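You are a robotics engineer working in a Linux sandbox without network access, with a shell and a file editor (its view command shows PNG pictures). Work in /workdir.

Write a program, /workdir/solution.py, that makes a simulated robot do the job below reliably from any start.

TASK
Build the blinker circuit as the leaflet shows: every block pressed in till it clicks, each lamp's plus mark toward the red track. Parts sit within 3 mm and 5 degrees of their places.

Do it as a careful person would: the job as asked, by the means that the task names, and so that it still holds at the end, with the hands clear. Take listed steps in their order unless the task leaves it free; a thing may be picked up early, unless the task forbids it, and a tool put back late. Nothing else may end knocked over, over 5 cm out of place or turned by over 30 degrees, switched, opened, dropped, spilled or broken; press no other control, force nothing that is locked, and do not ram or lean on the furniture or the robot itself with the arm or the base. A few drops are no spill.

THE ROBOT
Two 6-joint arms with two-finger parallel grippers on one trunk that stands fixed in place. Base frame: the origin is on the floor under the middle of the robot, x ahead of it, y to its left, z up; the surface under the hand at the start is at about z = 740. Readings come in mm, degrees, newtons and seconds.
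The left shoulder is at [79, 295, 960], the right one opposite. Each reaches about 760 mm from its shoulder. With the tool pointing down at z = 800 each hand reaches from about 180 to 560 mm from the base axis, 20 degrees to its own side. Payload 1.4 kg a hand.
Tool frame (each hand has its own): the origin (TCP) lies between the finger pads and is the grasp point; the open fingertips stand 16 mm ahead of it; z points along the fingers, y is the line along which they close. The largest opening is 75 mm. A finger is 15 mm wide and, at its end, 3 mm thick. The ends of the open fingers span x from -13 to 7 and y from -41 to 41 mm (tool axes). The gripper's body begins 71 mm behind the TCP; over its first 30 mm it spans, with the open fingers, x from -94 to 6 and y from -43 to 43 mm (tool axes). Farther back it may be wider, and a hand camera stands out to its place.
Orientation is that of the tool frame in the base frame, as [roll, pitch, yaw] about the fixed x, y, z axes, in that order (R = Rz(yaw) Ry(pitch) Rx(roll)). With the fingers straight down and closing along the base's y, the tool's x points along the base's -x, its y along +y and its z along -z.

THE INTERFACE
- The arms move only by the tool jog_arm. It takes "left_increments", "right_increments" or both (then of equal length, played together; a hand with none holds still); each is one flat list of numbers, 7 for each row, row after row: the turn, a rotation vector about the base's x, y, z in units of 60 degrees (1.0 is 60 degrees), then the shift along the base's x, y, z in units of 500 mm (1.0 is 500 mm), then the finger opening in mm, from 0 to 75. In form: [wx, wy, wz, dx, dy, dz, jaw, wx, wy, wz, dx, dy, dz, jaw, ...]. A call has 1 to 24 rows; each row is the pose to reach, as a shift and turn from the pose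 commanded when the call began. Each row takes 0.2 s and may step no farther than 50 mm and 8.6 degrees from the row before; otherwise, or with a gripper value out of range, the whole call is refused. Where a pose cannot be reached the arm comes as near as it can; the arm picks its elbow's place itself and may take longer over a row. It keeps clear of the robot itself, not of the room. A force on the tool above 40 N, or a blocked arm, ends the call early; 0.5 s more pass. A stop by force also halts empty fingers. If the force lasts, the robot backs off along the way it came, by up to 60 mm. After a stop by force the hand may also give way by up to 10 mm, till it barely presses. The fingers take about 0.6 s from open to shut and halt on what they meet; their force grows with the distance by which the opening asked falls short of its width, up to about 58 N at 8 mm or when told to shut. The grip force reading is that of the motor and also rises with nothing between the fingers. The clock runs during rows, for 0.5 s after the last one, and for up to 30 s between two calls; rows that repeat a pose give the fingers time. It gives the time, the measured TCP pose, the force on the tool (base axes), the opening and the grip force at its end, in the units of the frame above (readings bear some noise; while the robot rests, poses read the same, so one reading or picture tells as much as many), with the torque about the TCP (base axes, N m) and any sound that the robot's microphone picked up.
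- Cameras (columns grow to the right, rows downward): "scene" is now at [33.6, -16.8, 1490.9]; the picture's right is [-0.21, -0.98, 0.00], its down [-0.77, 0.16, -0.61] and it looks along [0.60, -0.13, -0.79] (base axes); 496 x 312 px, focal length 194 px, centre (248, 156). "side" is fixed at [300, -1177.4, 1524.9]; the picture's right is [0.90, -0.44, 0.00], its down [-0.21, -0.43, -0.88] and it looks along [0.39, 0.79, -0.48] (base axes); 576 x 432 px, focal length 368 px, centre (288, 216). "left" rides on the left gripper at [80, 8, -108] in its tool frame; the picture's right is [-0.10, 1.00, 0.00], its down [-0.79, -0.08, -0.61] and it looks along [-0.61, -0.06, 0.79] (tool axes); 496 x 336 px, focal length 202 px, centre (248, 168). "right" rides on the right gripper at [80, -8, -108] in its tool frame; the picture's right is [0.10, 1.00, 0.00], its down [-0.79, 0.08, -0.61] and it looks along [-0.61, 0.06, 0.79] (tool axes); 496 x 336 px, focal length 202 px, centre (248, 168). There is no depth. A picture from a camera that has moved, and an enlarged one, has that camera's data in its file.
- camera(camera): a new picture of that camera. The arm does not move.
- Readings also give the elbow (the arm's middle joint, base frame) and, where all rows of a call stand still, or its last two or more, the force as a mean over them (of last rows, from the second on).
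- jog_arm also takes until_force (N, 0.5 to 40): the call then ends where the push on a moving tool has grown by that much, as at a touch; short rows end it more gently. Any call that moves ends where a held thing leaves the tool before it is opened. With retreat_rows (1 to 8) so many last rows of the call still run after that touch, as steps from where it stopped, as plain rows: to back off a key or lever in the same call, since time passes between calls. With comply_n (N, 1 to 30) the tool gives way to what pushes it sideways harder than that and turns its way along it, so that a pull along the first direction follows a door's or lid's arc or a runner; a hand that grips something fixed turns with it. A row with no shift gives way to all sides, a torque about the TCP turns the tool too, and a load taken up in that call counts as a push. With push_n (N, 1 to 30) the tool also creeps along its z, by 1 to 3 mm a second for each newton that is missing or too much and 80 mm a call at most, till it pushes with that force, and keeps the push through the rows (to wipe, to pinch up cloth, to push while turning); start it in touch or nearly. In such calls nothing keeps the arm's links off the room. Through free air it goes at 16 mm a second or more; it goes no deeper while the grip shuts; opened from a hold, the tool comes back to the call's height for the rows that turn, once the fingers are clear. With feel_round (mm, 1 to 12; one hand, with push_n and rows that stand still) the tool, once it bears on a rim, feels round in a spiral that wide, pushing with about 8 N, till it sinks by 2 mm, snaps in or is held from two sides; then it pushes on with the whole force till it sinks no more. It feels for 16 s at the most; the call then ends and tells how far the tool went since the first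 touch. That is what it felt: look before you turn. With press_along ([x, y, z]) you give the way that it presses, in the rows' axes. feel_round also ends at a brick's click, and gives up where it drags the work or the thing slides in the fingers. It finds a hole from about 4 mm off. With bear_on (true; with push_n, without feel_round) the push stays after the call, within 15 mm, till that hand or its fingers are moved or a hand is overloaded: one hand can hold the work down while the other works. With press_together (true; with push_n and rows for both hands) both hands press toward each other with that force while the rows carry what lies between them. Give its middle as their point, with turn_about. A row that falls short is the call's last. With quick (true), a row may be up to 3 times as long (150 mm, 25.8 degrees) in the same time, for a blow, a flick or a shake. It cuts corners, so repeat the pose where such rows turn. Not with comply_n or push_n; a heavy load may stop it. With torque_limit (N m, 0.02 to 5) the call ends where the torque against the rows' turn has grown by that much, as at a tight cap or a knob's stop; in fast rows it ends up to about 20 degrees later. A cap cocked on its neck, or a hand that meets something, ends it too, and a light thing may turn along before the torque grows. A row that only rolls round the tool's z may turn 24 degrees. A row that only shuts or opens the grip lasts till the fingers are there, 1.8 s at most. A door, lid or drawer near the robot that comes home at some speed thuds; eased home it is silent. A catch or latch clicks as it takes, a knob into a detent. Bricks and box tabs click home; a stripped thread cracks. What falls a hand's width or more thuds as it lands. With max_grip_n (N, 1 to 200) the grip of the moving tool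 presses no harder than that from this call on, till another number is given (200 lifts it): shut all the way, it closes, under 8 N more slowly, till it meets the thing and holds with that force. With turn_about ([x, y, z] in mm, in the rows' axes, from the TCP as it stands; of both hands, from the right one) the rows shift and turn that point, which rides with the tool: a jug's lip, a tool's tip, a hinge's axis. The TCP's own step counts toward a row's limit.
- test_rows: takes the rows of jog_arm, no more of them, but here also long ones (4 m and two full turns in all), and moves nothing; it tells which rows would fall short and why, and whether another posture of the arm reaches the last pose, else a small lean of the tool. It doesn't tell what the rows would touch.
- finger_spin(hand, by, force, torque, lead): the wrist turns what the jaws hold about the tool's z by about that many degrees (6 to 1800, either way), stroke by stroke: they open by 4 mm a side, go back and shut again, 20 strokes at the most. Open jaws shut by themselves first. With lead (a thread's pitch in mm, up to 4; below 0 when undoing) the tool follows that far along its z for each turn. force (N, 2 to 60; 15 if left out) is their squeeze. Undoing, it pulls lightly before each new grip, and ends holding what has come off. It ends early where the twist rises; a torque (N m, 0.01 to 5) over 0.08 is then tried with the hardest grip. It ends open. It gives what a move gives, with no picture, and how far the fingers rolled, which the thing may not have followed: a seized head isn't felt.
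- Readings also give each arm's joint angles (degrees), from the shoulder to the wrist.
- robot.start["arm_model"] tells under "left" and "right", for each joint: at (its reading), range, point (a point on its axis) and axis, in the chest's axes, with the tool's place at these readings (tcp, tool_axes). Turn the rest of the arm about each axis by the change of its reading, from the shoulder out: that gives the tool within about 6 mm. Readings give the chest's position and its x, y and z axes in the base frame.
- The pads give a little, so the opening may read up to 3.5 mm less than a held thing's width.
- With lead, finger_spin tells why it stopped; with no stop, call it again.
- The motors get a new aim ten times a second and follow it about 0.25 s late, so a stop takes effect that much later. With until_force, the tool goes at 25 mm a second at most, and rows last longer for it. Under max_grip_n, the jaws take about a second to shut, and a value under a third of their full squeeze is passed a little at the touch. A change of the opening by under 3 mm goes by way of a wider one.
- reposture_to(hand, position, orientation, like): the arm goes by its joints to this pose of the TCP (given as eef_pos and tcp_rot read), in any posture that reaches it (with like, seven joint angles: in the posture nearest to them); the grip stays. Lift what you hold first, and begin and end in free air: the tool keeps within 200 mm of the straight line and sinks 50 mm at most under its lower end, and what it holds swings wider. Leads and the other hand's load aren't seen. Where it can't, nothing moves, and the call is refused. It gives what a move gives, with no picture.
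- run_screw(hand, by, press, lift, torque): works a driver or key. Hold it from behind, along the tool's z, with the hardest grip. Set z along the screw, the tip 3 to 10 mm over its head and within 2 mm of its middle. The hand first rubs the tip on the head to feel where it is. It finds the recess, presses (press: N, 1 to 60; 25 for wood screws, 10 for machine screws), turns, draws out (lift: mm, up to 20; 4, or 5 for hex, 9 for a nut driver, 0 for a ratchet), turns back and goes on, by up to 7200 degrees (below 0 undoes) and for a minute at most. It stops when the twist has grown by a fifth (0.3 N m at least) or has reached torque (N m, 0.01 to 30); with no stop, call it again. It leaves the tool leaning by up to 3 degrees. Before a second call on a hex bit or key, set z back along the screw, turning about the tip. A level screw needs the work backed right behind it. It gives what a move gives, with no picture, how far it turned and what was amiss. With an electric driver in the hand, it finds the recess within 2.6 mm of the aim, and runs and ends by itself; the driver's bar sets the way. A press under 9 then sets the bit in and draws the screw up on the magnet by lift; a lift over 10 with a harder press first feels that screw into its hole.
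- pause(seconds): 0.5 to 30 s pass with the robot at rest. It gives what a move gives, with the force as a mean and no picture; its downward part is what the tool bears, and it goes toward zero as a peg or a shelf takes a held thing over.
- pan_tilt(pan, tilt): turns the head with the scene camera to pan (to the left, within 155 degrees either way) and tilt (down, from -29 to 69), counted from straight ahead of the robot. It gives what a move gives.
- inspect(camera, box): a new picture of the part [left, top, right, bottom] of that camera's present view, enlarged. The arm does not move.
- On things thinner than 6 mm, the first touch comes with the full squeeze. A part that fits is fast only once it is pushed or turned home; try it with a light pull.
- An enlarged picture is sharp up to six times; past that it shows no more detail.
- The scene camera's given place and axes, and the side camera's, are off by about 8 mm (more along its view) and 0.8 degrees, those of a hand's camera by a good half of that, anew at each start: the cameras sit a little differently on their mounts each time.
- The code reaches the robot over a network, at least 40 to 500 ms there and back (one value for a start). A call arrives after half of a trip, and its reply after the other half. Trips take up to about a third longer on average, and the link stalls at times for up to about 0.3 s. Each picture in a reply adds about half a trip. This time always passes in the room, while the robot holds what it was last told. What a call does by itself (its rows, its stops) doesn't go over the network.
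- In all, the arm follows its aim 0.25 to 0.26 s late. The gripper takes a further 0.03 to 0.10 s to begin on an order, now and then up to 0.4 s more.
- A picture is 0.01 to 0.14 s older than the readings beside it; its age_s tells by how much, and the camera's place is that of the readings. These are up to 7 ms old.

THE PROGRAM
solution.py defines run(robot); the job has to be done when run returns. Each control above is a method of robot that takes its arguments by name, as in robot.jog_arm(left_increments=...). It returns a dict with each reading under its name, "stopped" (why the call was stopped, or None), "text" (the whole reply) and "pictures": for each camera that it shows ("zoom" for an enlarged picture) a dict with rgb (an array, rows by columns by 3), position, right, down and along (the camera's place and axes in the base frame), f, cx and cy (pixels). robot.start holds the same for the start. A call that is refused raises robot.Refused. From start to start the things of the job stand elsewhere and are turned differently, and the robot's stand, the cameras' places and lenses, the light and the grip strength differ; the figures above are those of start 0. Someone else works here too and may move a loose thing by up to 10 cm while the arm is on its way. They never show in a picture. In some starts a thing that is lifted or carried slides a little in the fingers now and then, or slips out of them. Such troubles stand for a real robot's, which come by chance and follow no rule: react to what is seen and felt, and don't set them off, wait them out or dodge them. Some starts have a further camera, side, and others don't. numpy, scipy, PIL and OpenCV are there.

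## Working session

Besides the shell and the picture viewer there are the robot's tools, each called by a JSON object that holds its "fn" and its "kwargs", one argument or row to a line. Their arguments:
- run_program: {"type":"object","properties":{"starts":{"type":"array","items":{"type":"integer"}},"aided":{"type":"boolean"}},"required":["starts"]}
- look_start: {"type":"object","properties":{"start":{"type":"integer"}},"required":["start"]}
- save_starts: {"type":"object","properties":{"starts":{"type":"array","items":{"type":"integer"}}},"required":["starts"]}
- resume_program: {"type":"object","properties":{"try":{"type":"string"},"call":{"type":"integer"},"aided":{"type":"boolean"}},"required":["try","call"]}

Start 0 reads:
t: 0.0
left_eef_pos: [326.0, 225.0, 972.7]
left_tcp_rot: [179.5, 0.2, 179.7]
left_contact_force: [-0.6, 0.6, -0.6]
left_wrist_torque: [0.0, -0.01, -0.01]
left_finger_gap: 74.8
left_finger_force: 0.1
left_joint angles: [13.9, 10.1, 0.0, 95.2, 74.6, 90.5, 13.6]
left_elbow: [124.5, 281.6, 1217.9]
right_eef_pos: [257.4, -87.7, 1003.6]
right_tcp_rot: [-179.9, 0.2, -179.1]
right_contact_force: [-0.3, 0.0, 0.1]
right_wrist_torque: [0.0, 0.0, 0.01]
right_finger_gap: 74.7
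right_finger_force: 0.0
right_joint angles: [41.5, 11.1, 0.0, 87.0, 81.8, 90.2, 40.6]
right_elbow: [113.2, -253.0, 1221.8]
chest position: [-0.1, -0.0, 960.1]
chest axes: [[1.0, -0.0004, 0.0], [0.0004, 1.0, 0.0], [0.0, 0.0, 1.0]]
head pan, tilt: [-11.9, 52.2]
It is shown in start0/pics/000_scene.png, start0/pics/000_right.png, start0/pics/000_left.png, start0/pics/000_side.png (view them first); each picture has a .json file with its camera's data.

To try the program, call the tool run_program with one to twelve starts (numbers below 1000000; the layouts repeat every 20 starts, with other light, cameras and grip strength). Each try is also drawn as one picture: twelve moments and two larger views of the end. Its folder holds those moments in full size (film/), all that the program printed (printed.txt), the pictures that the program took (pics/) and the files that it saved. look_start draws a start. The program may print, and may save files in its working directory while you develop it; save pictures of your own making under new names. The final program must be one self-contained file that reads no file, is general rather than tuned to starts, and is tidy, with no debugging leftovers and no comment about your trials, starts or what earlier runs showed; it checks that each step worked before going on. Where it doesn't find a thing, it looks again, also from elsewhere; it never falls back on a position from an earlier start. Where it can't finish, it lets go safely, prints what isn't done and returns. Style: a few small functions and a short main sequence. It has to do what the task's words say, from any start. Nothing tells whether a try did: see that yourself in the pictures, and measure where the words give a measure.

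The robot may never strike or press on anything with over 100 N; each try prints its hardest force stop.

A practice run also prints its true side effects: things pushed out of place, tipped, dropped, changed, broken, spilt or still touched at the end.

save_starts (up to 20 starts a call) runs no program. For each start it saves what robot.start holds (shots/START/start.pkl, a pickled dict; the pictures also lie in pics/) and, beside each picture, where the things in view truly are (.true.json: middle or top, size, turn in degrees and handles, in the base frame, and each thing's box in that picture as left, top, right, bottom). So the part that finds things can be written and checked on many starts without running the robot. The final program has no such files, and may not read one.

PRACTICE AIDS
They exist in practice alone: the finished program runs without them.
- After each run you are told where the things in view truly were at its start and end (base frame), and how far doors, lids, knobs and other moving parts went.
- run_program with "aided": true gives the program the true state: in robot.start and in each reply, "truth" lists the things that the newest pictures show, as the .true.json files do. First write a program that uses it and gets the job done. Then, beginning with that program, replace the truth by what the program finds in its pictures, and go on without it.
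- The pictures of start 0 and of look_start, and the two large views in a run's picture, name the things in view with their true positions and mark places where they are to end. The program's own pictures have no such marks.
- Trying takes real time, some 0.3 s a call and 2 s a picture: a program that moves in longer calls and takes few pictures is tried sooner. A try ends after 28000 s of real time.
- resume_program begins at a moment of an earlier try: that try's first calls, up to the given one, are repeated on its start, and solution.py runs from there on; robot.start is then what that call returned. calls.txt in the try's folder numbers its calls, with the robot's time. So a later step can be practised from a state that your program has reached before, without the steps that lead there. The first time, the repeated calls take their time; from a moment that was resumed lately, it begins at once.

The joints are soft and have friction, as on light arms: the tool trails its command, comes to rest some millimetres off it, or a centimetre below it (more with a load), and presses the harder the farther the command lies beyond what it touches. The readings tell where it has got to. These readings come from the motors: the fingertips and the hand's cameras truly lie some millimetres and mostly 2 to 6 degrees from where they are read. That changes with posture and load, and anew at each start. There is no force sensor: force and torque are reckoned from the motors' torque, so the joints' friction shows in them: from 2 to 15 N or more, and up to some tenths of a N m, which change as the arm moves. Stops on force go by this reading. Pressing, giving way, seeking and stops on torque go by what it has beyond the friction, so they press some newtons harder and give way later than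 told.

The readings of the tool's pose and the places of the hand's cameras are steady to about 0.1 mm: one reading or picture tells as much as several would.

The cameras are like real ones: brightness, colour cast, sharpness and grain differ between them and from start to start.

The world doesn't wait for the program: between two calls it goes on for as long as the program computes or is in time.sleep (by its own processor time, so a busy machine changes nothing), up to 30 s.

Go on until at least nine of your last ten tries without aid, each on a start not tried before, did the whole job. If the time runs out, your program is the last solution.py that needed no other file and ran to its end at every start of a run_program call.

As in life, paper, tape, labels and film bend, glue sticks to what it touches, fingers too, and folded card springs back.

```bash
cd /workdir; ls -laR . | head -60; cat start0/pics/*.json; nproc; free -g; python3 -c "import numpy, scipy, cv2; print(numpy.__version__, scipy.__version__, cv2.__version__)"; pip list 2>/dev/null
```

```text
.:
total 16
drwxr-xr-x  4 agent agent 4096 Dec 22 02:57 .
drwxr-xr-x 22 root  root  4096 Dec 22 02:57 ..
drwxr-xr-x  2 agent agent 4096 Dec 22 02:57 pics
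drwxr-xr-x  3 agent agent 4096 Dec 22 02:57 start0

./pics:
total 8
drwxr-xr-x 2 agent agent 4096 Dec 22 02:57 .
drwxr-xr-x 4 agent agent 4096 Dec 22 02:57 ..

./start0:
total 12
drwxr-xr-x 3 agent agent 4096 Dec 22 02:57 .
drwxr-xr-x 4 agent agent 4096 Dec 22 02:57 ..
drwxr-xr-x 2 agent agent 4096 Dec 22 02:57 pics

./start0/pics:
total 1228
drwxr-xr-x 2 agent agent   4096 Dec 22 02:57 .
drwxr-xr-x 3 agent agent   4096 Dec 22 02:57 ..
-rw-r--r-- 1 agent agent    196 Jan  1  1970 000_left.json
-rw-r--r-- 1 agent agent 243266 Jan  1  1970 000_left.png
-rw-r--r-- 1 agent agent    196 Jan  1  1970 000_right.json
-rw-r--r-- 1 agent agent 263316 Jan  1  1970 000_right.png
-rw-r--r-- 1 agent agent    196 Jan  1  1970 000_scene.json
-rw-r--r-- 1 agent agent 289984 Jan  1  1970 000_scene.png
-rw-r--r-- 1 agent agent    197 Jan  1  1970 000_side.json
-rw-r--r-- 1 agent agent 429899 Jan  1  1970 000_side.png
{"position": [246.2, 232.1, 1080.3], "right": [0.1026, 0.9947, 0.0102], "down": [0.7842, -0.0872, 0.6142], "along": [0.6118, -0.0549, -0.789], "f": 202.5, "cx": 248.0, "cy": 168.0, "age_s": 0.023}{"position": [177.5, -95.9, 1110.1], "right": [-0.1125, 0.9936, -0.0002], "down": [0.7835, 0.0889, 0.615], "along": [0.6111, 0.0691, -0.7886], "f": 202.5, "cx": 248.0, "cy": 168.0, "age_s": 0.019}{"position": [33.6, -16.8, 1490.9], "right": [-0.2072, -0.9783, 0.0], "down": [-0.7734, 0.1638, -0.6124], "along": [0.5991, -0.1269, -0.7906], "f": 194.5, "cx": 248.0, "cy": 156.0, "age_s": 0.048}{"position": [300.0, -1177.4, 1524.9], "right": [0.8974, -0.4412, 0.0], "down": [-0.2129, -0.4331, -0.8759], "along": [0.3864, 0.786, -0.4826], "f": 367.5, "cx": 288.0, "cy": 216.0, "age_s": 0.089}2
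               total        used        free      shared  buff/cache   available
Mem:               3           0           3           0           0           3
Swap:              0           0           0
2.3.5 1.16.1 4.12.0
```

View /workdir/start0/pics/000_scene.png

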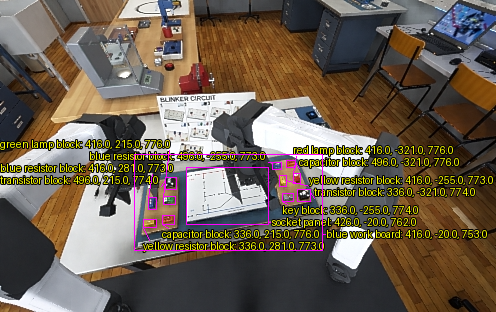

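View /workdir/start0/pics/000_right.png

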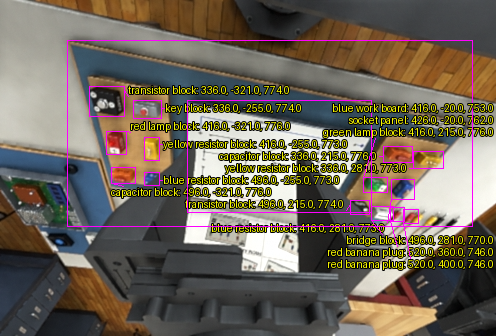

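View /workdir/start0/pics/000_left.png

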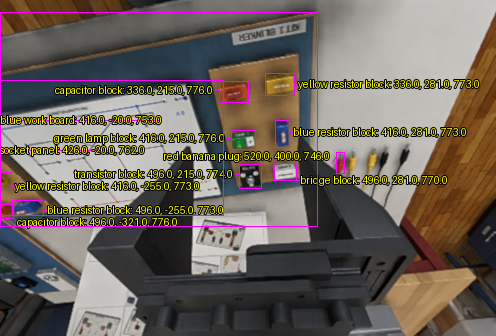

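View /workdir/start0/pics/000_side.png

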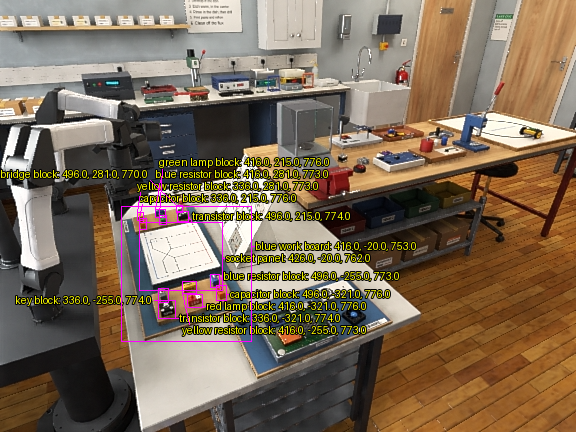

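{"fn": "save_starts", "kwargs": {
  "starts": [0,1,2,3,4,5,6,7,8,9,10,11,12,13,14,15,16,17,18,19]
}}

```text
shots/0: start.pkl, pics/000_scene.true.json, pics/000_right.true.json, pics/000_left.true.json, pics/000_side.true.json
shots/1: start.pkl, pics/000_scene.true.json, pics/000_right.true.json, pics/000_left.true.json, pics/000_side.true.json
shots/2: start.pkl, pics/000_scene.true.json, pics/000_right.true.json, pics/000_left.true.json, pics/000_side.true.json
shots/3: start.pkl, pics/000_scene.true.json, pics/000_right.true.json, pics/000_left.true.json, pics/000_side.true.json
shots/4: start.pkl, pics/000_scene.true.json, pics/000_right.true.json, pics/000_left.true.json, pics/000_side.true.json
shots/5: start.pkl, pics/000_scene.true.json, pics/000_right.true.json, pics/000_left.true.json, pics/000_side.true.json
shots/6: start.pkl, pics/000_scene.true.json, pics/000_right.true.json, pics/000_left.true.json, pics/000_side.true.json
shots/7: start.pkl, pics/000_scene.true.json, pics/000_right.true.json, pics/000_left.true.json, pics/000_side.true.json
shots/8: start.pkl, pics/000_scene.true.json, pics/000_right.true.json, pics/000_left.true.json, pics/000_side.true.json
shots/9: start.pkl, pics/000_scene.true.json, pics/000_right.true.json, pics/000_left.true.json, pics/000_side.true.json
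shots/10: start.pkl, pics/000_scene.true.json, pics/000_right.true.json, pics/000_left.true.json, pics/000_side.true.json
shots/11: start.pkl, pics/000_scene.true.json, pics/000_right.true.json, pics/000_left.true.json, pics/000_side.true.json
shots/12: start.pkl, pics/000_scene.true.json, pics/000_right.true.json, pics/000_left.true.json, pics/000_side.true.json
shots/13: start.pkl, pics/000_scene.true.json, pics/000_right.true.json, pics/000_left.true.json, pics/000_side.true.json
shots/14: start.pkl, pics/000_scene.true.json, pics/000_right.true.json, pics/000_left.true.json, pics/000_side.true.json
shots/15: start.pkl, pics/000_scene.true.json, pics/000_right.true.json, pics/000_left.true.json, pics/000_side.true.json
shots/16: start.pkl, pics/000_scene.true.json, pics/000_right.true.json, pics/000_left.true.json, pics/000_side.true.json
shots/17: start.pkl, pics/000_scene.true.json, pics/000_right.true.json, pics/000_left.true.json, pics/000_side.true.json
shots/18: start.pkl, pics/000_scene.true.json, pics/000_right.true.json, pics/000_left.true.json, pics/000_side.true.json
shots/19: start.pkl, pics/000_scene.true.json, pics/000_right.true.json, pics/000_left.true.json, pics/000_side.true.json
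```

```bash
cd /workdir; ls -R shots/0; cat shots/0/pics/000_scene.true.json; python3 -c "
import pickle
s=pickle.load(open('shots/0/start.pkl','rb'))
for k,v in s.items():
    if k=='pictures':
        for c,p in v.items(): print(c,{a:(b.shape if a=='rgb' else b) for a,b in p.items()})
    else: print(k,':',v)
"
```

```text
shots/0:
pics
start.pkl

shots/0/pics:
000_left.json
000_left.png
000_left.true.json
000_right.json
000_right.png
000_right.true.json
000_scene.json
000_scene.png
000_scene.true.json
000_side.json
000_side.png
000_side.true.json
{"time_s": 0.0, "things": [{"name": "transistor block", "centre": [496.0, 215.0, 774.0], "size": [38.0, 38.0, 42.0], "yaw": -90.0, "tilt": 0, "foot_top_z": [753.0, 795.0], "box": [165, 177, 176, 189]}, {"name": "transistor block", "centre": [336.0, -321.0, 774.0], "size": [38.0, 38.0, 42.0], "yaw": 0.0, "tilt": 0, "foot_top_z": [753.0, 795.0], "box": [297, 189, 310, 201]}, {"name": "capacitor block", "centre": [336.0, 215.0, 776.0], "size": [38.0, 19.0, 46.0], "yaw": -90.0, "tilt": 0, "foot_top_z": [753.0, 799.0], "box": [162, 215, 174, 224]}, {"name": "capacitor block", "centre": [496.0, -321.0, 776.0], "size": [38.0, 19.0, 46.0], "yaw": -90.0, "tilt": 0, "foot_top_z": [753.0, 799.0], "box": [286, 160, 295, 167]}, {"name": "yellow resistor block", "centre": [416.0, -255.0, 773.0], "size": [19.0, 38.0, 40.0], "yaw": -90.0, "tilt": 0, "foot_top_z": [753.0, 793.0], "box": [279, 175, 286, 186]}, {"name": "yellow resistor block", "centre": [336.0, 281.0, 773.0], "size": [19.0, 38.0, 40.0], "yaw": 0.0, "tilt": 0, "foot_top_z": [753.0, 793.0], "box": [143, 219, 156, 227]}, {"name": "blue resistor block", "centre": [416.0, 281.0, 773.0], "size": [19.0, 38.0, 40.0], "yaw": -90.0, "tilt": 0, "foot_top_z": [753.0, 793.0], "box": [148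, 197, 156, 209]}, {"name": "blue resistor block", "centre": [496.0, -255.0, 773.0], "size": [19.0, 38.0, 40.0], "yaw": 0.0, "tilt": 0, "foot_top_z": [753.0, 793.0], "box": [272, 162, 281, 169]}, {"name": "red lamp block", "centre": [416.0, -321.0, 776.0], "size": [19.0, 38.0, 46.0], "yaw": -90.0, "tilt": 0, "foot_top_z": [753.0, 799.0], "box": [293, 173, 300, 183]}, {"name": "green lamp block", "centre": [416.0, 215.0, 776.0], "size": [19.0, 38.0, 46.0], "yaw": 0.0, "tilt": 0, "foot_top_z": [753.0, 799.0], "box": [163, 196, 175, 204]}, {"name": "key block", "centre": [336.0, -255.0, 774.0], "size": [38.0, 19.0, 43.0], "yaw": -90.0, "tilt": 0, "foot_top_z": [753.0, 796.0], "box": [282, 193, 293, 201]}, {"name": "bridge block", "centre": [496.0, 281.0, 770.0], "size": [38.0, 19.0, 35.0], "yaw": -90.0, "tilt": 0, "foot_top_z": [753.0, 788.0]}, {"name": "socket panel", "centre": [426.0, -20.0, 762.0], "size": [340.0, 225.0, 24.0], "yaw": -90.0, "tilt": 0, "foot_top_z": [750.0, 774.0], "box": [186, 167, 268, 224]}, {"name": "blue work board", "centre": [416.0, -20.0, 753.0], "size": [720.0, 310.0, 26.0], "yaw": -90.0, "tilt": 0, "foot_top_z": [740.0, 766.0], "box": [134, 154, 322, 250]}, {"name": "red banana plug", "centre": [520.0, 360.0, 746.0], "size": [12.0, 12.0, 54.0], "yaw": 94.0, "tilt": 90, "foot_top_z": [740.0, 752.0]}, {"name": "red banana plug", "centre": [520.0, 400.0, 746.0], "size": [12.0, 12.0, 54.0], "yaw": 117.0, "tilt": 90, "foot_top_z": [740.0, 752.0]}]}stopped : None
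text : t: 0.0
left_eef_pos: [326.0, 225.0, 972.7]
left_tcp_rot: [179.5, 0.2, 179.7]
left_contact_force: [-0.6, 0.6, -0.6]
left_wrist_torque: [0.0, -0.01, -0.01]
left_finger_gap: 74.8
left_finger_force: 0.1
left_joint angles: [13.9, 10.1, 0.0, 95.2, 74.6, 90.5, 13.6]
left_elbow: [124.5, 281.6, 1217.9]
right_eef_pos: [257.4, -87.7, 1003.6]
right_tcp_rot: [-179.9, 0.2, -179.1]
right_contact_force: [-0.3, 0.0, 0.1]
right_wrist_torque: [0.0, 0.0, 0.01]
right_finger_gap: 74.7
right_finger_force: 0.0
right_joint angles: [41.5, 11.1, 0.0, 87.0, 81.8, 90.2, 40.6]
right_elbow: [113.2, -253.0, 1221.8]
chest position: [-0.1, -0.0, 960.1]
chest axes: [[1.0, -0.0004, 0.0], [0.0004, 1.0, 0.0], [0.0, 0.0, 1.0]]
head pan, tilt: [-11.9, 52.2]
t : 0.0
left_eef_pos : [326.0, 225.0, 972.7]
left_tcp_rot : [179.5, 0.2, 179.7]
left_contact_force : [-0.6, 0.6, -0.6]
left_wrist_torque : [0.0, -0.01, -0.01]
left_finger_gap : 74.8
left_finger_force : 0.1
left_joint angles : [13.9, 10.1, 0.0, 95.2, 74.6, 90.5, 13.6]
left_elbow : [124.5, 281.6, 1217.9]
right_eef_pos : [257.4, -87.7, 1003.6]
right_tcp_rot : [-179.9, 0.2, -179.1]
right_contact_force : [-0.3, 0.0, 0.1]
right_wrist_torque : [0.0, 0.0, 0.01]
right_finger_gap : 74.7
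right_finger_force : 0.0
right_joint angles : [41.5, 11.1, 0.0, 87.0, 81.8, 90.2, 40.6]
right_elbow : [113.2, -253.0, 1221.8]
chest position : [-0.1, -0.0, 960.1]
chest axes : [[1.0, -0.0004, 0.0], [0.0004, 1.0, 0.0], [0.0, 0.0, 1.0]]
head pan, tilt : [-11.9, 52.2]
scene {'position': array([  33.6,  -16.8, 1490.9]), 'right': array([-0.2072, -0.9783,  0.    ]), 'down': array([-0.7734,  0.1638, -0.6124]), 'along': array([ 0.5991, -0.1269, -0.7906]), 'f': 194.5, 'cx': 248.0, 'cy': 156.0, 'age_s': 0.048, 'rgb': (312, 496, 3)}
right {'position': array([ 177.5,  -95.9, 1110.1]), 'right': array([-1.125e-01,  9.936e-01, -2.000e-04]), 'down': array([0.7835, 0.0889, 0.615 ]), 'along': array([ 0.6111,  0.0691, -0.7886]), 'f': 202.5, 'cx': 248.0, 'cy': 168.0, 'age_s': 0.019, 'rgb': (336, 496, 3)}
left {'position': array([ 246.2,  232.1, 1080.3]), 'right': array([0.1026, 0.9947, 0.0102]), 'down': array([ 0.7842, -0.0872,  0.6142]), 'along': array([ 0.6118, -0.0549, -0.789 ]), 'f': 202.5, 'cx': 248.0, 'cy': 168.0, 'age_s': 0.023, 'rgb': (336, 496, 3)}
side {'position': array([  300. , -1177.4,  1524.9]), 'right': array([ 0.8974, -0.4412,  0.    ]), 'down': array([-0.2129, -0.4331, -0.8759]), 'along': array([ 0.3864,  0.786 , -0.4826]), 'f': 367.5, 'cx': 288.0, 'cy': 216.0, 'age_s': 0.089, 'rgb': (432, 576, 3)}
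arm_model : {'left': {'at': [13.89, 10.14, 0.0, 95.17, 74.61, 90.53, 13.6], 'range': [[-148.0, 173.0], [-88.0, 118.0], [0.0, 0.0], [2.0, 175.0], [-88.0, 88.0], [2.0, 178.0], [-118.0, 118.0]], 'point': [[60.0, 300.0, -40.9], [79.4, 295.2, 0.0], [79.4, 295.2, 0.0], [124.5, 284.0, 259.9], [369.3, 223.5, 253.1], [407.7, 214.0, 179.1], [369.5, 223.8, 143.8]], 'axis': [[0.0, 0.0, -1.0], [0.24, 0.9708, 0.0], [0.0, 0.0, 0.0], [0.24, 0.9708, 0.0], [0.24, 0.9708, 0.0], [0.9708, -0.24, 0.0013], [-0.0035, -0.0087, 1.0]], 'slides': [False, False, False, False, False, False, False], 'tcp': [326.0, 225.2, 12.6], 'tool_axes': [[-1.0, 0.0051, -0.0035], [0.005, 1.0, 0.0087], [0.0035, 0.0087, -1.0]]}, 'right': {'at': [41.51, 11.11, 0.0, 86.95, 81.84, 90.17, 40.61], 'range': [[-148.0, 173.0], [-88.0, 118.0], [0.0, 0.0], [2.0, 175.0], [-88.0, 88.0], [2.0, 178.0], [-118.0, 118.0]], 'point': [[60.0, -300.0, -40.9], [75.0, -286.7, 0.0], [75.0, -286.7, 0.0], [113.0, -253.0, 259.1], [301.0, -86.7, 284.1], [330.7, -60.4, 210.2], [301.2, -86.7, 174.8]], 'axis': [[0.0, 0.0, 1.0], [-0.6627, 0.7489, 0.0], [0.0, 0.0, 0.0], [-0.6627, 0.7489, 0.0], [-0.6627, 0.7489, 0.0], [-0.7489, -0.6627, -0.0018], [0.0032, -0.001, -1.0]], 'slides': [False, False, False, False, False, False, False], 'tcp': [257.7, -87.5, 43.7], 'tool_axes': [[-0.9999, -0.0157, -0.0032], [-0.0157, 0.9999, -0.0011], [0.0032, -0.001, -1.0]]}}
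```

```bash
cd /workdir; python3 -c "
import json,pickle,glob
for i in range(20):
    s=pickle.load(open(f'shots/{i}/start.pkl','rb'))
    th={}
    for f in glob.glob(f'shots/{i}/pics/*.true.json'):
        for t in json.load(open(f))['things']:
            th[(t['name'],tuple(t['centre']))]=t
    print('==',i,s['left_eef_pos'],s['right_eef_pos'],s['head pan, tilt'],{c:p['f'] for c,p in s['pictures'].items()},s['pictures']['scene']['position'], s['chest position'])
    for k in sorted(th,key=lambda k:(round(k[1][1]/40),k[1][0])):
        t=th[k]
        if 'banana' in t['name']: continue
        print('   ',t['name'],t['centre'],t['yaw'],end=';')
    print()
"
python3 -c "
from PIL import Image
W=Image.new('RGB',(496*4,312*5))
for i in range(20):
    W.paste(Image.open(f'shots/{i}/pics/000_scene.png'),((i%4)*496,(i//4)*312))
W.save('pics/all_scene.png')
"
```

```text
== 0 [326.0, 225.0, 972.7] [257.4, -87.7, 1003.6] [-11.9, 52.2] {'scene': 194.5, 'right': 202.5, 'left': 202.5, 'side': 367.5} [  33.6  -16.8 1490.9] [-0.1, -0.0, 960.1]
    transistor block [336.0, -321.0, 774.0] 0.0;    red lamp block [416.0, -321.0, 776.0] -90.0;    capacitor block [496.0, -321.0, 776.0] -90.0;    key block [336.0, -255.0, 774.0] -90.0;    yellow resistor block [416.0, -255.0, 773.0] -90.0;    blue resistor block [496.0, -255.0, 773.0] 0.0;    blue work board [416.0, -20.0, 753.0] -90.0;    socket panel [426.0, -20.0, 762.0] -90.0;    capacitor block [336.0, 215.0, 776.0] -90.0;    green lamp block [416.0, 215.0, 776.0] 0.0;    transistor block [496.0, 215.0, 774.0] -90.0;    yellow resistor block [336.0, 281.0, 773.0] 0.0;    blue resistor block [416.0, 281.0, 773.0] -90.0;    bridge block [496.0, 281.0, 770.0] -90.0;Traceback (most recent call last):
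  File "<string>", line 9, in <module>
    print('==',i,s['left_eef_pos'],s['right_eef_pos'],s['head pan, tilt'],{c:p['f'] for c,p in s['pictures'].items()},s['pictures']['scene']['position'], s['chest position'])
                                                      ~^^^^^^^^^^^^^^^^^^
KeyError: 'head pan, tilt'
```

View /workdir/pics/all_scene.png

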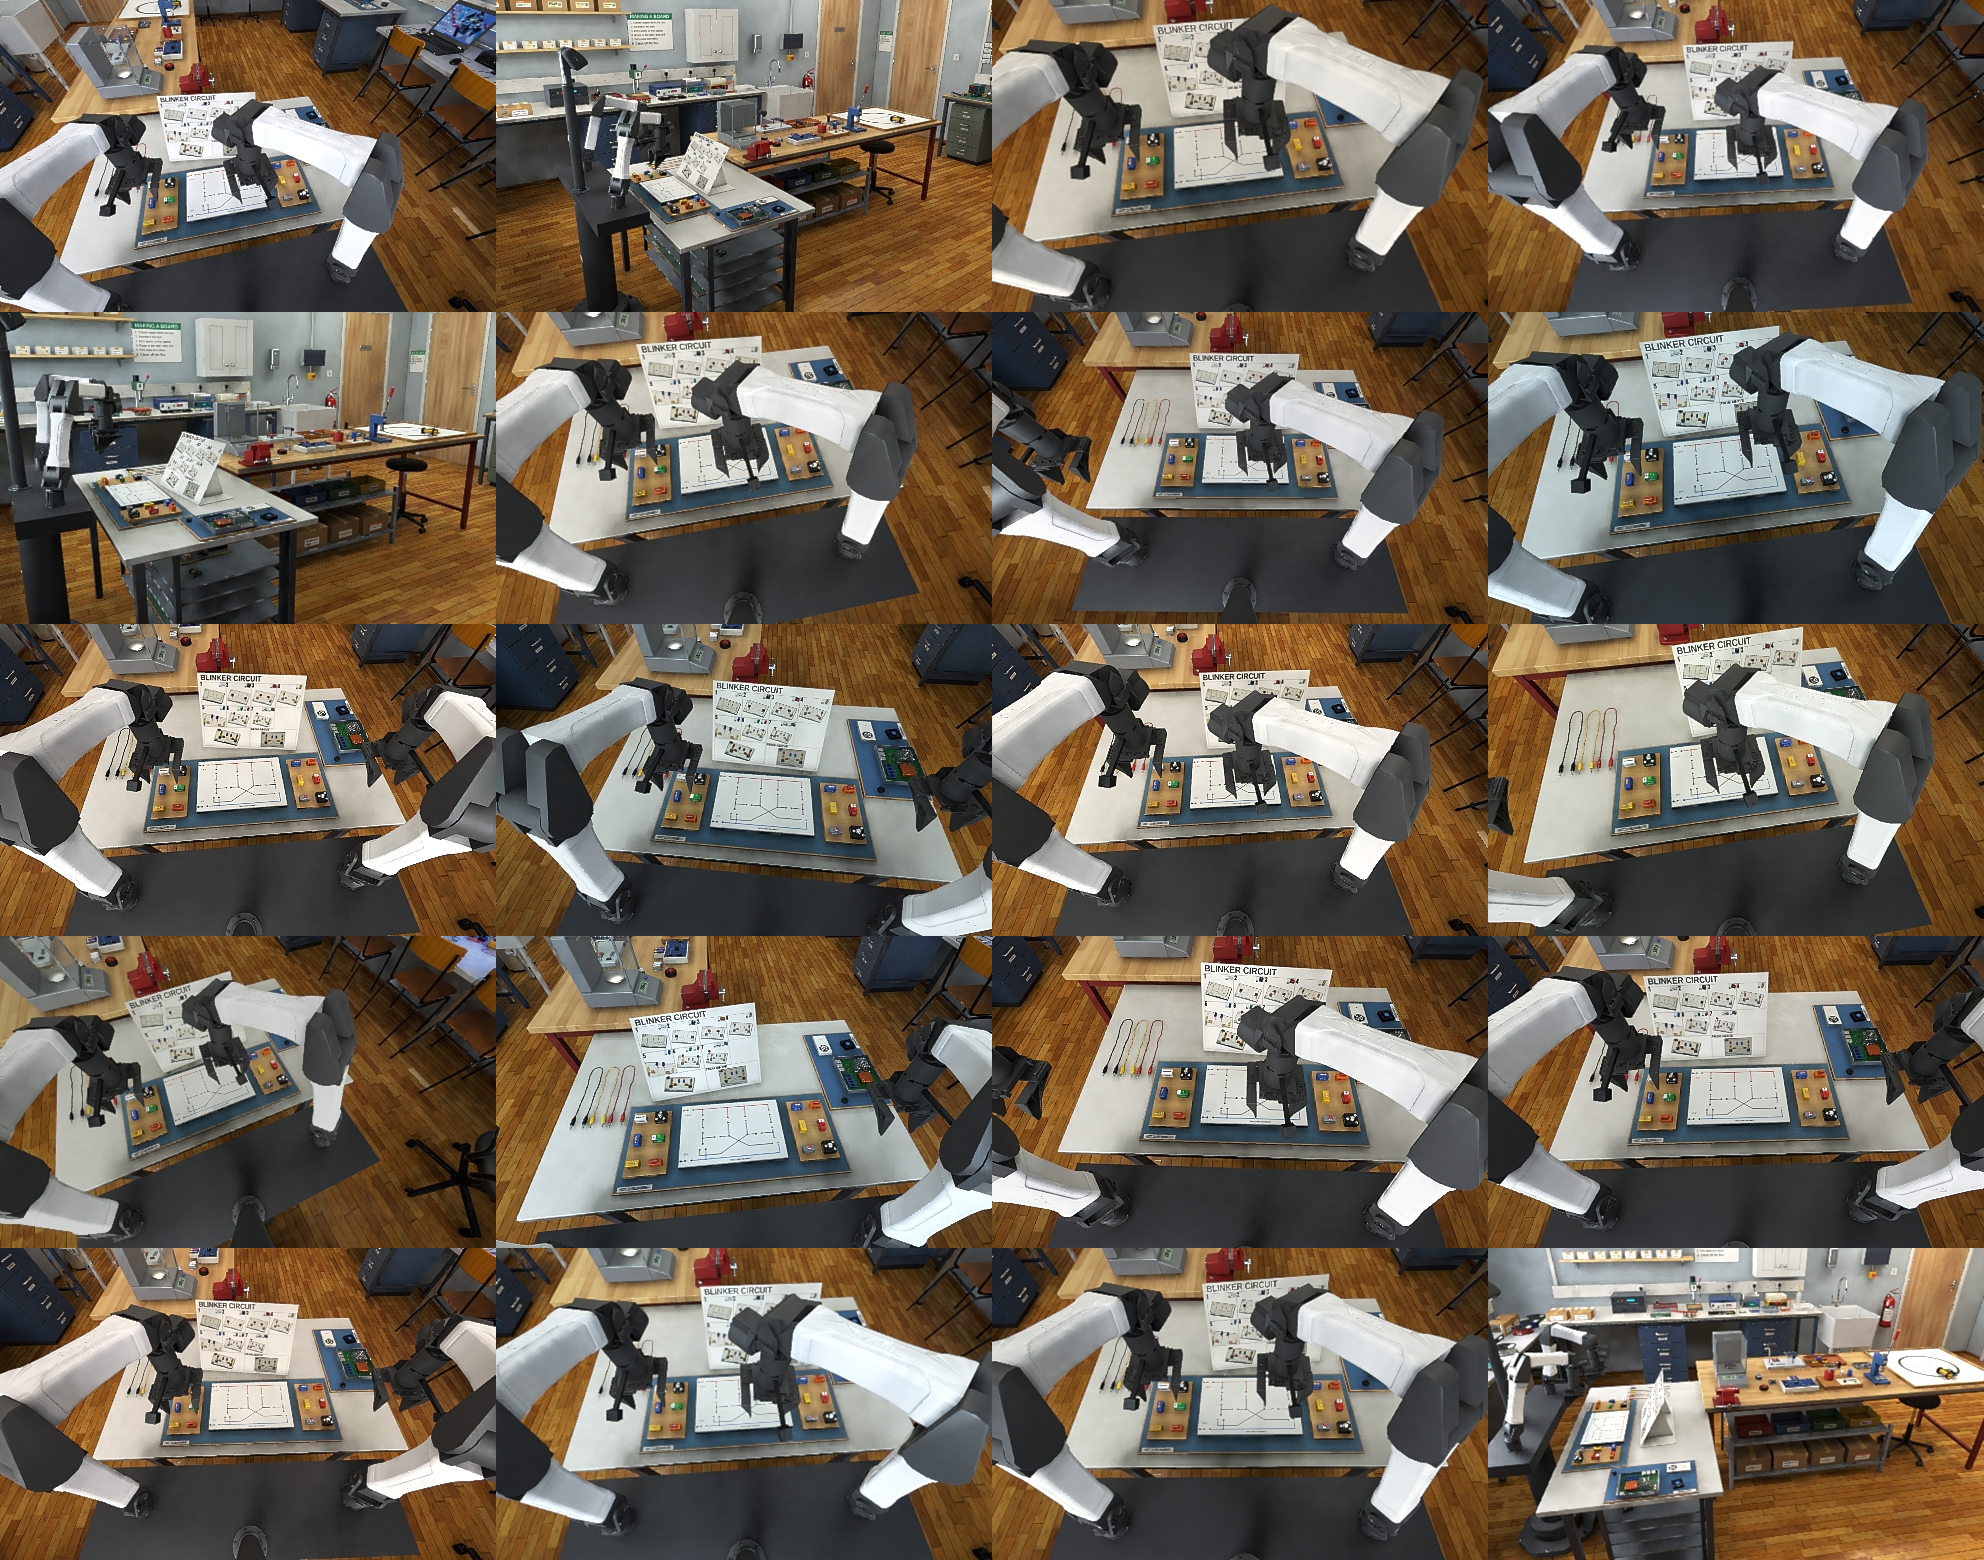

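```bash
cd /workdir; python3 -c "
import json,pickle,glob,numpy as np
for i in range(20):
    s=pickle.load(open(f'shots/{i}/start.pkl','rb'))
    th={}
    for f in glob.glob(f'shots/{i}/pics/*.true.json'):
        for t in json.load(open(f))['things']:
            th[(t['name'],tuple(t['centre']))]=t
    print('==',i,s['left_eef_pos'],s['left_tcp_rot'],s['right_eef_pos'],s['right_tcp_rot'],s.get('head pan, tilt'),{c:p['f'] for c,p in s['pictures'].items()},s['pictures']['scene']['position'], s['chest position'])
    b=[t for t in th.values() if t['name']=='blue work board'][0]
    a=np.radians(b['yaw']+90);R=np.array([[np.cos(a),-np.sin(a)],[np.sin(a),np.cos(a)]])
    print('  board',b['centre'],b['yaw'])
    L=[]
    for t in th.values():
        if 'banana' in t['name'] or t is b: continue
        p=R.T@(np.array(t['centre'][:2])-b['centre'][:2])
        L.append((round(p[1]/33),round(p[0]/40),t['name'].replace(' block','').replace(' resistor',''),np.round(p).astype(int).tolist(),round((t['yaw']-b['yaw']+180)%360-180)))
    print('  ',' '.join(f'{l[2][:6]}{l[3]}{l[4]}' for l in sorted(L)))
"

```

```text
== 0 [326.0, 225.0, 972.7] [179.5, 0.2, 179.7] [257.4, -87.7, 1003.6] [-179.9, 0.2, -179.1] [-11.9, 52.2] {'scene': 194.5, 'right': 202.5, 'left': 202.5, 'side': 367.5} [  33.6  -16.8 1490.9] [-0.1, -0.0, 960.1]
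  board [416.0, -20.0, 753.0] -90.0
   transi[-80, -301]90 red la[0, -301]0 capaci[80, -301]0 key[-80, -235]0 yellow[0, -235]0 blue[80, -235]90 socket[10, 0]0 capaci[-80, 235]0 green [0, 235]90 transi[80, 235]0 yellow[-80, 301]90 blue[0, 301]0 bridge[80, 301]0
== 1 [338.8, 203.6, 973.3] [179.8, 0.2, 179.4] [314.0, -111.1, 973.1] [-179.9, 0.3, -179.3] None {'scene': 428.6, 'right': 202.5, 'left': 202.5, 'side': 359.8} [ -446.8 -2167.9  1710. ] [-0.0, 0.1, 959.9]
  board [416.0, -20.0, 753.0] -90.0
   transi[-80, -301]90 red la[0, -301]0 capaci[80, -301]0 key[-80, -235]0 yellow[0, -235]0 blue[80, -235]90 socket[10, 0]0 capaci[-80, 235]0 green [0, 235]90 transi[80, 235]0 yellow[-80, 301]90 blue[0, 301]0 bridge[80, 301]0
== 2 [324.6, 227.6, 972.2] [179.6, 0.2, 179.8] [268.8, -71.1, 1020.9] [179.3, 1.9, -179.6] [-6.7, 61.4] {'scene': 246.5, 'right': 202.5, 'left': 202.5, 'side': 357.0} [  23.5   -8.2 1478.8] [-0.0, -0.0, 960.2]
  board [416.0, -20.0, 753.0] -90.0
   transi[-80, -301]90 red la[0, -301]0 capaci[80, -301]0 key[-80, -235]0 yellow[0, -235]0 blue[80, -235]90 socket[10, 0]0 capaci[-80, 235]0 green [0, 235]90 transi[80, 235]0 yellow[-80, 301]90 blue[0, 301]0 bridge[80, 301]0
== 3 [349.2, 255.9, 973.0] [179.7, 0.1, 179.6] [267.0, -48.3, 972.7] [180.0, 0.0, -179.1] [-3.0, 61.4] {'scene': 203.1, 'right': 202.5, 'left': 202.5, 'side': 427.8} [  23.9   -3.7 1478.7] [-0.0, -0.2, 959.9]
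  board [416.0, -20.0, 753.0] -90.0
   transi[-80, -301]90 red la[0, -301]0 capaci[80, -301]0 key[-80, -235]0 yellow[0, -235]0 blue[80, -235]90 socket[10, 0]0 capaci[-80, 235]0 green [0, 235]90 transi[80, 235]0 yellow[-80, 301]90 blue[0, 301]0 bridge[80, 301]0
== 4 [285.6, 174.1, 1015.0] [179.4, 0.3, 179.2] [267.8, -57.1, 1001.1] [-179.7, 0.5, -179.6] None {'scene': 428.6, 'right': 202.5, 'left': 202.5, 'side': 593.5} [  -51.  -1941.4  1368.4] [0.0, 0.0, 960.0]
  board [416.0, -20.0, 753.0] -90.0
   transi[-80, -301]90 red la[0, -301]0 capaci[80, -301]0 key[-80, -235]0 yellow[0, -235]0 blue[80, -235]90 socket[10, 0]0 capaci[-80, 235]0 green [0, 235]90 transi[80, 235]0 yellow[-80, 301]90 blue[0, 301]0 bridge[80, 301]0
== 5 [336.0, 206.7, 972.1] [-179.9, -0.1, 179.7] [266.4, -53.4, 973.0] [-180.0, 0.2, -179.1] [-10.0, 62.4] {'scene': 224.5, 'right': 202.5, 'left': 202.5, 'side': 369.9} [  21.6  -12.  1477.6] [-0.1, -0.2, 959.8]
  board [416.0, -20.0, 753.0] -90.0
   transi[-80, -301]90 red la[0, -301]0 capaci[80, -301]0 key[-80, -235]0 yellow[0, -235]0 blue[80, -235]90 socket[10, 0]0 capaci[-80, 235]0 green [0, 235]90 transi[80, 235]0 yellow[-80, 301]90 blue[0, 301]0 bridge[80, 301]0
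== 6 [231.9, 491.4, 967.4] [179.9, -0.9, -179.4] [267.1, -58.4, 972.8] [-179.7, 0.4, -179.4] [0.0, 63.2] {'scene': 196.5, 'right': 202.5, 'left': 202.5, 'side': 354.3} [  21.6    0.  1476.6] [-0.0, -0.0, 960.0]
  board [416.0, -20.0, 753.0] -90.0
   transi[-80, -301]90 red la[0, -301]0 capaci[80, -301]0 key[-80, -235]0 yellow[0, -235]0 blue[80, -235]90 socket[10, 0]0 capaci[-80, 235]0 green [0, 235]90 transi[80, 235]0 yellow[-80, 301]90 blue[0, 301]0 bridge[80, 301]0
== 7 [327.4, 222.5, 972.4] [179.5, 0.1, 179.7] [313.6, -110.5, 972.8] [-179.8, 0.0, -179.3] [-7.2, 61.1] {'scene': 255.8, 'right': 202.5, 'left': 202.5, 'side': 330.3} [  23.9   -8.9 1479.1] [-0.0, 0.1, 960.1]
  board [416.0, -20.0, 753.0] -90.0
   transi[-80, -301]90 red la[0, -301]0 capaci[80, -301]0 key[-80, -235]0 yellow[0, -235]0 blue[80, -235]90 socket[10, 0]0 capaci[-80, 235]0 green [0, 235]90 transi[80, 235]0 yellow[-80, 301]90 blue[0, 301]0 bridge[80, 301]0
== 8 [338.8, 202.4, 972.4] [179.8, 0.0, 179.5] [283.7, -425.4, 970.1] [179.9, -0.7, 179.4] [-5.0, 60.2] {'scene': 205.9, 'right': 202.5, 'left': 202.5, 'side': 260.9} [  25.4   -6.3 1480.3] [0.1, -0.0, 960.0]
  board [416.0, -20.0, 753.0] -90.0
   knurle[103, -425]-90 transi[-80, -301]90 red la[0, -301]0 capaci[80, -301]0 key[-80, -235]0 yellow[0, -235]0 blue[80, -235]90 socket[10, 0]0 capaci[-80, 235]0 green [0, 235]90 transi[80, 235]0 yellow[-80, 301]90 blue[0, 301]0 bridge[80, 301]0
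== 9 [332.2, 213.6, 973.4] [-179.8, 0.1, 179.6] [282.6, -426.0, 969.2] [-179.9, -1.1, 179.5] [5.1, 55.9] {'scene': 235.7, 'right': 202.5, 'left': 202.5, 'side': 445.8} [  30.7    6.8 1485.9] [0.0, -0.1, 959.9]
  board [416.0, -20.0, 753.0] -90.0
   knurle[103, -425]-90 transi[-80, -301]90 red la[0, -301]0 capaci[80, -301]0 key[-80, -235]0 yellow[0, -235]0 blue[80, -235]90 socket[10, 0]0 capaci[-80, 235]0 green [0, 235]90 transi[80, 235]0 yellow[-80, 301]90 blue[0, 301]0 bridge[80, 301]0
== 10 [328.5, 220.8, 1003.8] [179.9, 0.1, 179.4] [267.7, -56.2, 972.4] [-179.6, 0.5, -179.2] [-4.3, 60.9] {'scene': 202.3, 'right': 202.5, 'left': 202.5, 'side': 437.6} [  24.5   -5.3 1479.4] [0.2, -0.0, 960.1]
  board [416.0, -20.0, 753.0] -90.0
   transi[-80, -301]90 red la[0, -301]0 capaci[80, -301]0 key[-80, -235]0 yellow[0, -235]0 blue[80, -235]90 socket[10, 0]0 capaci[-80, 235]0 green [0, 235]90 transi[80, 235]0 yellow[-80, 301]90 blue[0, 301]0 bridge[80, 301]0
== 11 [234.1, 493.0, 970.1] [179.7, -0.3, -179.4] [268.3, -44.9, 972.6] [-180.0, 0.2, -179.1] [-8.0, 63.5] {'scene': 245.5, 'right': 202.5, 'left': 202.5, 'side': 449.6} [  20.5   -9.4 1476.3] [0.2, -0.0, 960.0]
  board [416.0, -20.0, 753.0] -90.0
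   transi[-80, -301]90 red la[0, -301]0 capaci[80, -301]0 key[-80, -235]0 yellow[0, -235]0 blue[80, -235]90 socket[10, 0]0 capaci[-80, 235]0 green [0, 235]90 transi[80, 235]0 yellow[-80, 301]90 blue[0, 301]0 bridge[80, 301]0
== 12 [336.9, 207.7, 972.8] [179.6, 0.1, 179.8] [317.2, -93.8, 972.8] [179.5, -0.4, -179.3] [-23.2, 63.5] {'scene': 189.5, 'right': 202.5, 'left': 202.5, 'side': 334.9} [  15.8  -26.5 1476.3] [-0.0, 0.1, 960.1]
  board [416.0, -20.0, 753.0] -90.0
   transi[-80, -301]90 red la[0, -301]0 capaci[80, -301]0 key[-80, -235]0 yellow[0, -235]0 blue[80, -235]90 socket[10, 0]0 capaci[-80, 235]0 green [0, 235]90 transi[80, 235]0 yellow[-80, 301]90 blue[0, 301]0 bridge[80, 301]0
== 13 [234.2, 494.1, 1004.0] [179.4, -0.3, -179.4] [283.3, -426.4, 968.4] [-179.9, -1.0, 179.3] [-5.7, 53.3] {'scene': 244.3, 'right': 202.5, 'left': 202.5, 'side': 357.2} [  33.8   -7.9 1489.4] [-0.2, -0.0, 960.0]Traceback (most recent call last):
  File "<string>", line 10, in <module>
    b=[t for t in th.values() if t['name']=='blue work board'][0]
      ~~~~~~~~~~~~~~~~~~~~~~~~~~~~~~~~~~~~~~~~~~~~~~~~~~~~~~~~^^^
IndexError: list index out of range
```

```bash
cd /workdir; python3 -c "
import json,pickle,glob,numpy as np
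for i in range(13,20):
    s=pickle.load(open(f'shots/{i}/start.pkl','rb'))
    th={}
    for f in glob.glob(f'shots/{i}/pics/*.true.json'):
        for t in json.load(open(f))['things']:
            th[(t['name'],tuple(t['centre']))]=t
    print('==',i,s['left_eef_pos'],s['left_tcp_rot'],s['right_eef_pos'],s['right_tcp_rot'],s.get('head pan, tilt'),{c:p['f'] for c,p in s['pictures'].items()},s['pictures']['scene']['position'], s['chest position'])
    print(' '.join(f\"{t['name'][:8]}{[int(v) for v in t['centre']]}{int(t['yaw'])}\" for t in sorted(th.values(),key=lambda t:(t['centre'][1],t['centre'][0]))))
"

```

```text
== 13 [234.2, 494.1, 1004.0] [179.4, -0.3, -179.4] [283.3, -426.4, 968.4] [-179.9, -1.0, 179.3] [-5.7, 53.3] {'scene': 244.3, 'right': 202.5, 'left': 202.5, 'side': 357.2} [  33.8   -7.9 1489.4] [-0.2, -0.0, 960.0]
knurled [519, -445, 757]180 transist[336, -321, 774]0 red lamp[416, -321, 776]-90 capacito[496, -321, 776]-90 key bloc[336, -255, 774]-90 yellow r[416, -255, 773]-90 blue res[496, -255, 773]0 capacito[336, 215, 776]-90 green la[416, 215, 776]0 transist[496, 215, 774]-90 yellow r[336, 281, 773]0 blue res[416, 281, 773]-90 bridge b[496, 281, 770]-90 yellow b[520, 464, 746]91 black ba[520, 488, 746]112 black ba[520, 528, 746]91
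== 14 [234.0, 492.6, 1012.6] [179.6, -0.3, -179.5] [265.5, -58.3, 973.2] [-179.9, 0.2, -179.0] [2.1, 60.6] {'scene': 243.1, 'right': 202.5, 'left': 202.5, 'side': 361.1} [  25.     2.5 1479.7] [-0.0, -0.1, 960.1]
transist[336, -321, 774]0 red lamp[416, -321, 776]-90 capacito[496, -321, 776]-90 key bloc[336, -255, 774]-90 yellow r[416, -255, 773]-90 blue res[496, -255, 773]0 blue wor[416, -20, 753]-90 socket p[426, -20, 762]-90 capacito[336, 215, 776]-90 green la[416, 215, 776]0 transist[496, 215, 774]-90 yellow r[336, 281, 773]0 blue res[416, 281, 773]-90 bridge b[496, 281, 770]-90 yellow b[520, 464, 746]91 black ba[520, 488, 746]112
== 15 [326.1, 222.8, 996.3] [-179.8, 0.1, 179.6] [283.8, -426.5, 970.3] [-179.8, -0.8, 179.5] [-1.9, 60.4] {'scene': 231.1, 'right': 202.5, 'left': 202.5, 'side': 363.3} [  25.3   -2.4 1480. ] [0.1, -0.0, 959.9]
knurled [519, -445, 757]180 transist[336, -321, 774]0 red lamp[416, -321, 776]-90 capacito[496, -321, 776]-90 key bloc[336, -255, 774]-90 yellow r[416, -255, 773]-90 blue res[496, -255, 773]0 blue wor[416, -20, 753]-90 socket p[426, -20, 762]-90 capacito[336, 215, 776]-90 green la[416, 215, 776]0 transist[496, 215, 774]-90 yellow r[336, 281, 773]0 blue res[416, 281, 773]-90 bridge b[496, 281, 770]-90 red bana[520, 360, 746]94
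== 16 [281.8, 177.2, 998.1] [-179.7, -0.1, 179.4] [284.1, -425.2, 971.1] [179.8, -0.7, 179.3] [-1.7, 61.0] {'scene': 190.5, 'right': 202.5, 'left': 202.5, 'side': 445.8} [  24.5   -2.1 1479.2] [-0.1, 0.1, 960.0]
knurled [519, -445, 757]180 transist[336, -321, 774]0 red lamp[416, -321, 776]-90 capacito[496, -321, 776]-90 key bloc[336, -255, 774]-90 yellow r[416, -255, 773]-90 blue res[496, -255, 773]0 blue wor[416, -20, 753]-90 socket p[426, -20, 762]-90 capacito[336, 215, 776]-90 green la[416, 215, 776]0 transist[496, 215, 774]-90 yellow r[336, 281, 773]0 blue res[416, 281, 773]-90 bridge b[496, 281, 770]-90 yellow b[520, 424, 746]-95
== 17 [322.2, 231.2, 972.2] [179.6, 0.2, 179.5] [262.5, -80.5, 1003.6] [-179.8, 0.6, -179.5] [-4.3, 61.1] {'scene': 219.5, 'right': 202.5, 'left': 202.5, 'side': 462.3} [  24.2   -5.3 1479.1] [-0.0, 0.0, 960.0]
transist[336, -321, 774]0 red lamp[416, -321, 776]-90 capacito[496, -321, 776]-90 key bloc[336, -255, 774]-90 yellow r[416, -255, 773]-90 blue res[496, -255, 773]0 blue wor[416, -20, 753]-90 socket p[426, -20, 762]-90 capacito[336, 215, 776]-90 green la[416, 215, 776]0 transist[496, 215, 774]-90 yellow r[336, 281, 773]0 blue res[416, 281, 773]-90 bridge b[496, 281, 770]-90 red bana[520, 360, 746]94 red bana[520, 400, 746]117
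== 18 [334.9, 209.7, 972.9] [179.9, 0.2, 179.4] [317.9, -95.7, 973.4] [179.9, 0.0, -179.3] [0.3, 60.9] {'scene': 238.4, 'right': 202.5, 'left': 202.5, 'side': 322.5} [2.4700e+01 4.0000e-01 1.4794e+03] [-0.1, -0.1, 960.1]
transist[336, -321, 774]0 red lamp[416, -321, 776]-90 capacito[496, -321, 776]-90 key bloc[336, -255, 774]-90 yellow r[416, -255, 773]-90 blue res[496, -255, 773]0 blue wor[416, -20, 753]-90 socket p[426, -20, 762]-90 capacito[336, 215, 776]-90 green la[416, 215, 776]0 transist[496, 215, 774]-90 yellow r[336, 281, 773]0 blue res[416, 281, 773]-90 bridge b[496, 281, 770]-90 red bana[520, 360, 746]94 red bana[520, 400, 746]117
== 19 [335.1, 208.3, 972.2] [179.9, 0.0, 179.5] [265.5, -54.2, 972.8] [-180.0, 0.1, -179.0] None {'scene': 350.9, 'right': 202.5, 'left': 202.5, 'side': 593.5} [  868.6 -1836.3  1852.5] [0.1, 0.0, 960.0]
transist[336, -321, 774]0 red lamp[416, -321, 776]-90 capacito[496, -321, 776]-90 key bloc[336, -255, 774]-90 yellow r[416, -255, 773]-90 blue res[496, -255, 773]0 blue wor[416, -20, 753]-90 socket p[426, -20, 762]-90 capacito[336, 215, 776]-90 green la[416, 215, 776]0 transist[496, 215, 774]-90 yellow r[336, 281, 773]0 blue res[416, 281, 773]-90 bridge b[496, 281, 770]-90 red bana[520, 360, 746]94 red bana[520, 400, 746]117
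```

{"fn": "look_start", "kwargs": {
  "start": 13
}}

```text
t: 0.0
left_eef_pos: [234.2, 494.1, 1004.0]
left_tcp_rot: [179.4, -0.3, -179.4]
left_contact_force: [0.2, 0.1, 0.1]
left_wrist_torque: [0.03, -0.01, 0.01]
left_finger_gap: 74.9
left_finger_force: 0.2
left_joint angles: [-41.4, 4.4, 0.0, 94.6, 80.8, 90.7, -40.7]
left_elbow: [89.9, 324.9, 1221.6]
right_eef_pos: [283.3, -426.4, 968.4]
right_tcp_rot: [-179.9, -1.0, 179.3]
right_contact_force: [-0.2, 0.7, 0.5]
right_wrist_torque: [0.01, 0.0, 0.01]
right_finger_gap: 75.2
right_finger_force: 0.0
right_joint angles: [-25.1, 6.1, 0.0, 101.0, 73.8, 90.5, -24.4]
right_elbow: [103.0, -321.2, 1220.8]
chest position: [-0.2, -0.0, 960.0]
chest axes: [[1.0, -0.0004, 0.0], [0.0004, 1.0, 0.0], [0.0, 0.0, 1.0]]
head pan, tilt: [-5.7, 53.3]
pictures: runs/002_start13/pics/000_scene.png, runs/002_start13/pics/000_right.png, runs/002_start13/pics/000_left.png, runs/002_start13/pics/000_side.png
```

View /workdir/runs/002_start13/pics/000_scene.png

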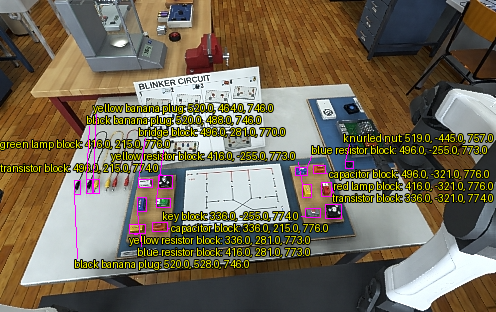

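```bash
cd /workdir; cat > solution.py <<'EOF'
import numpy as np
def run(robot):
    for box in ([130,68,265,175],[130,75,200,120],[180,70,260,115],[135,110,215,145],[160,138,215,170],[210,132,265,168],[175,160,295,235],[120,170,185,245],[285,160,350,230]):
        r=robot.inspect(camera='scene',box=box)
        print(r['text'], r['pictures']['zoom']['rgb'].shape, {k:v for k,v in r['pictures']['zoom'].items() if k!='rgb'})
EOF
```

```text
(no output)
```

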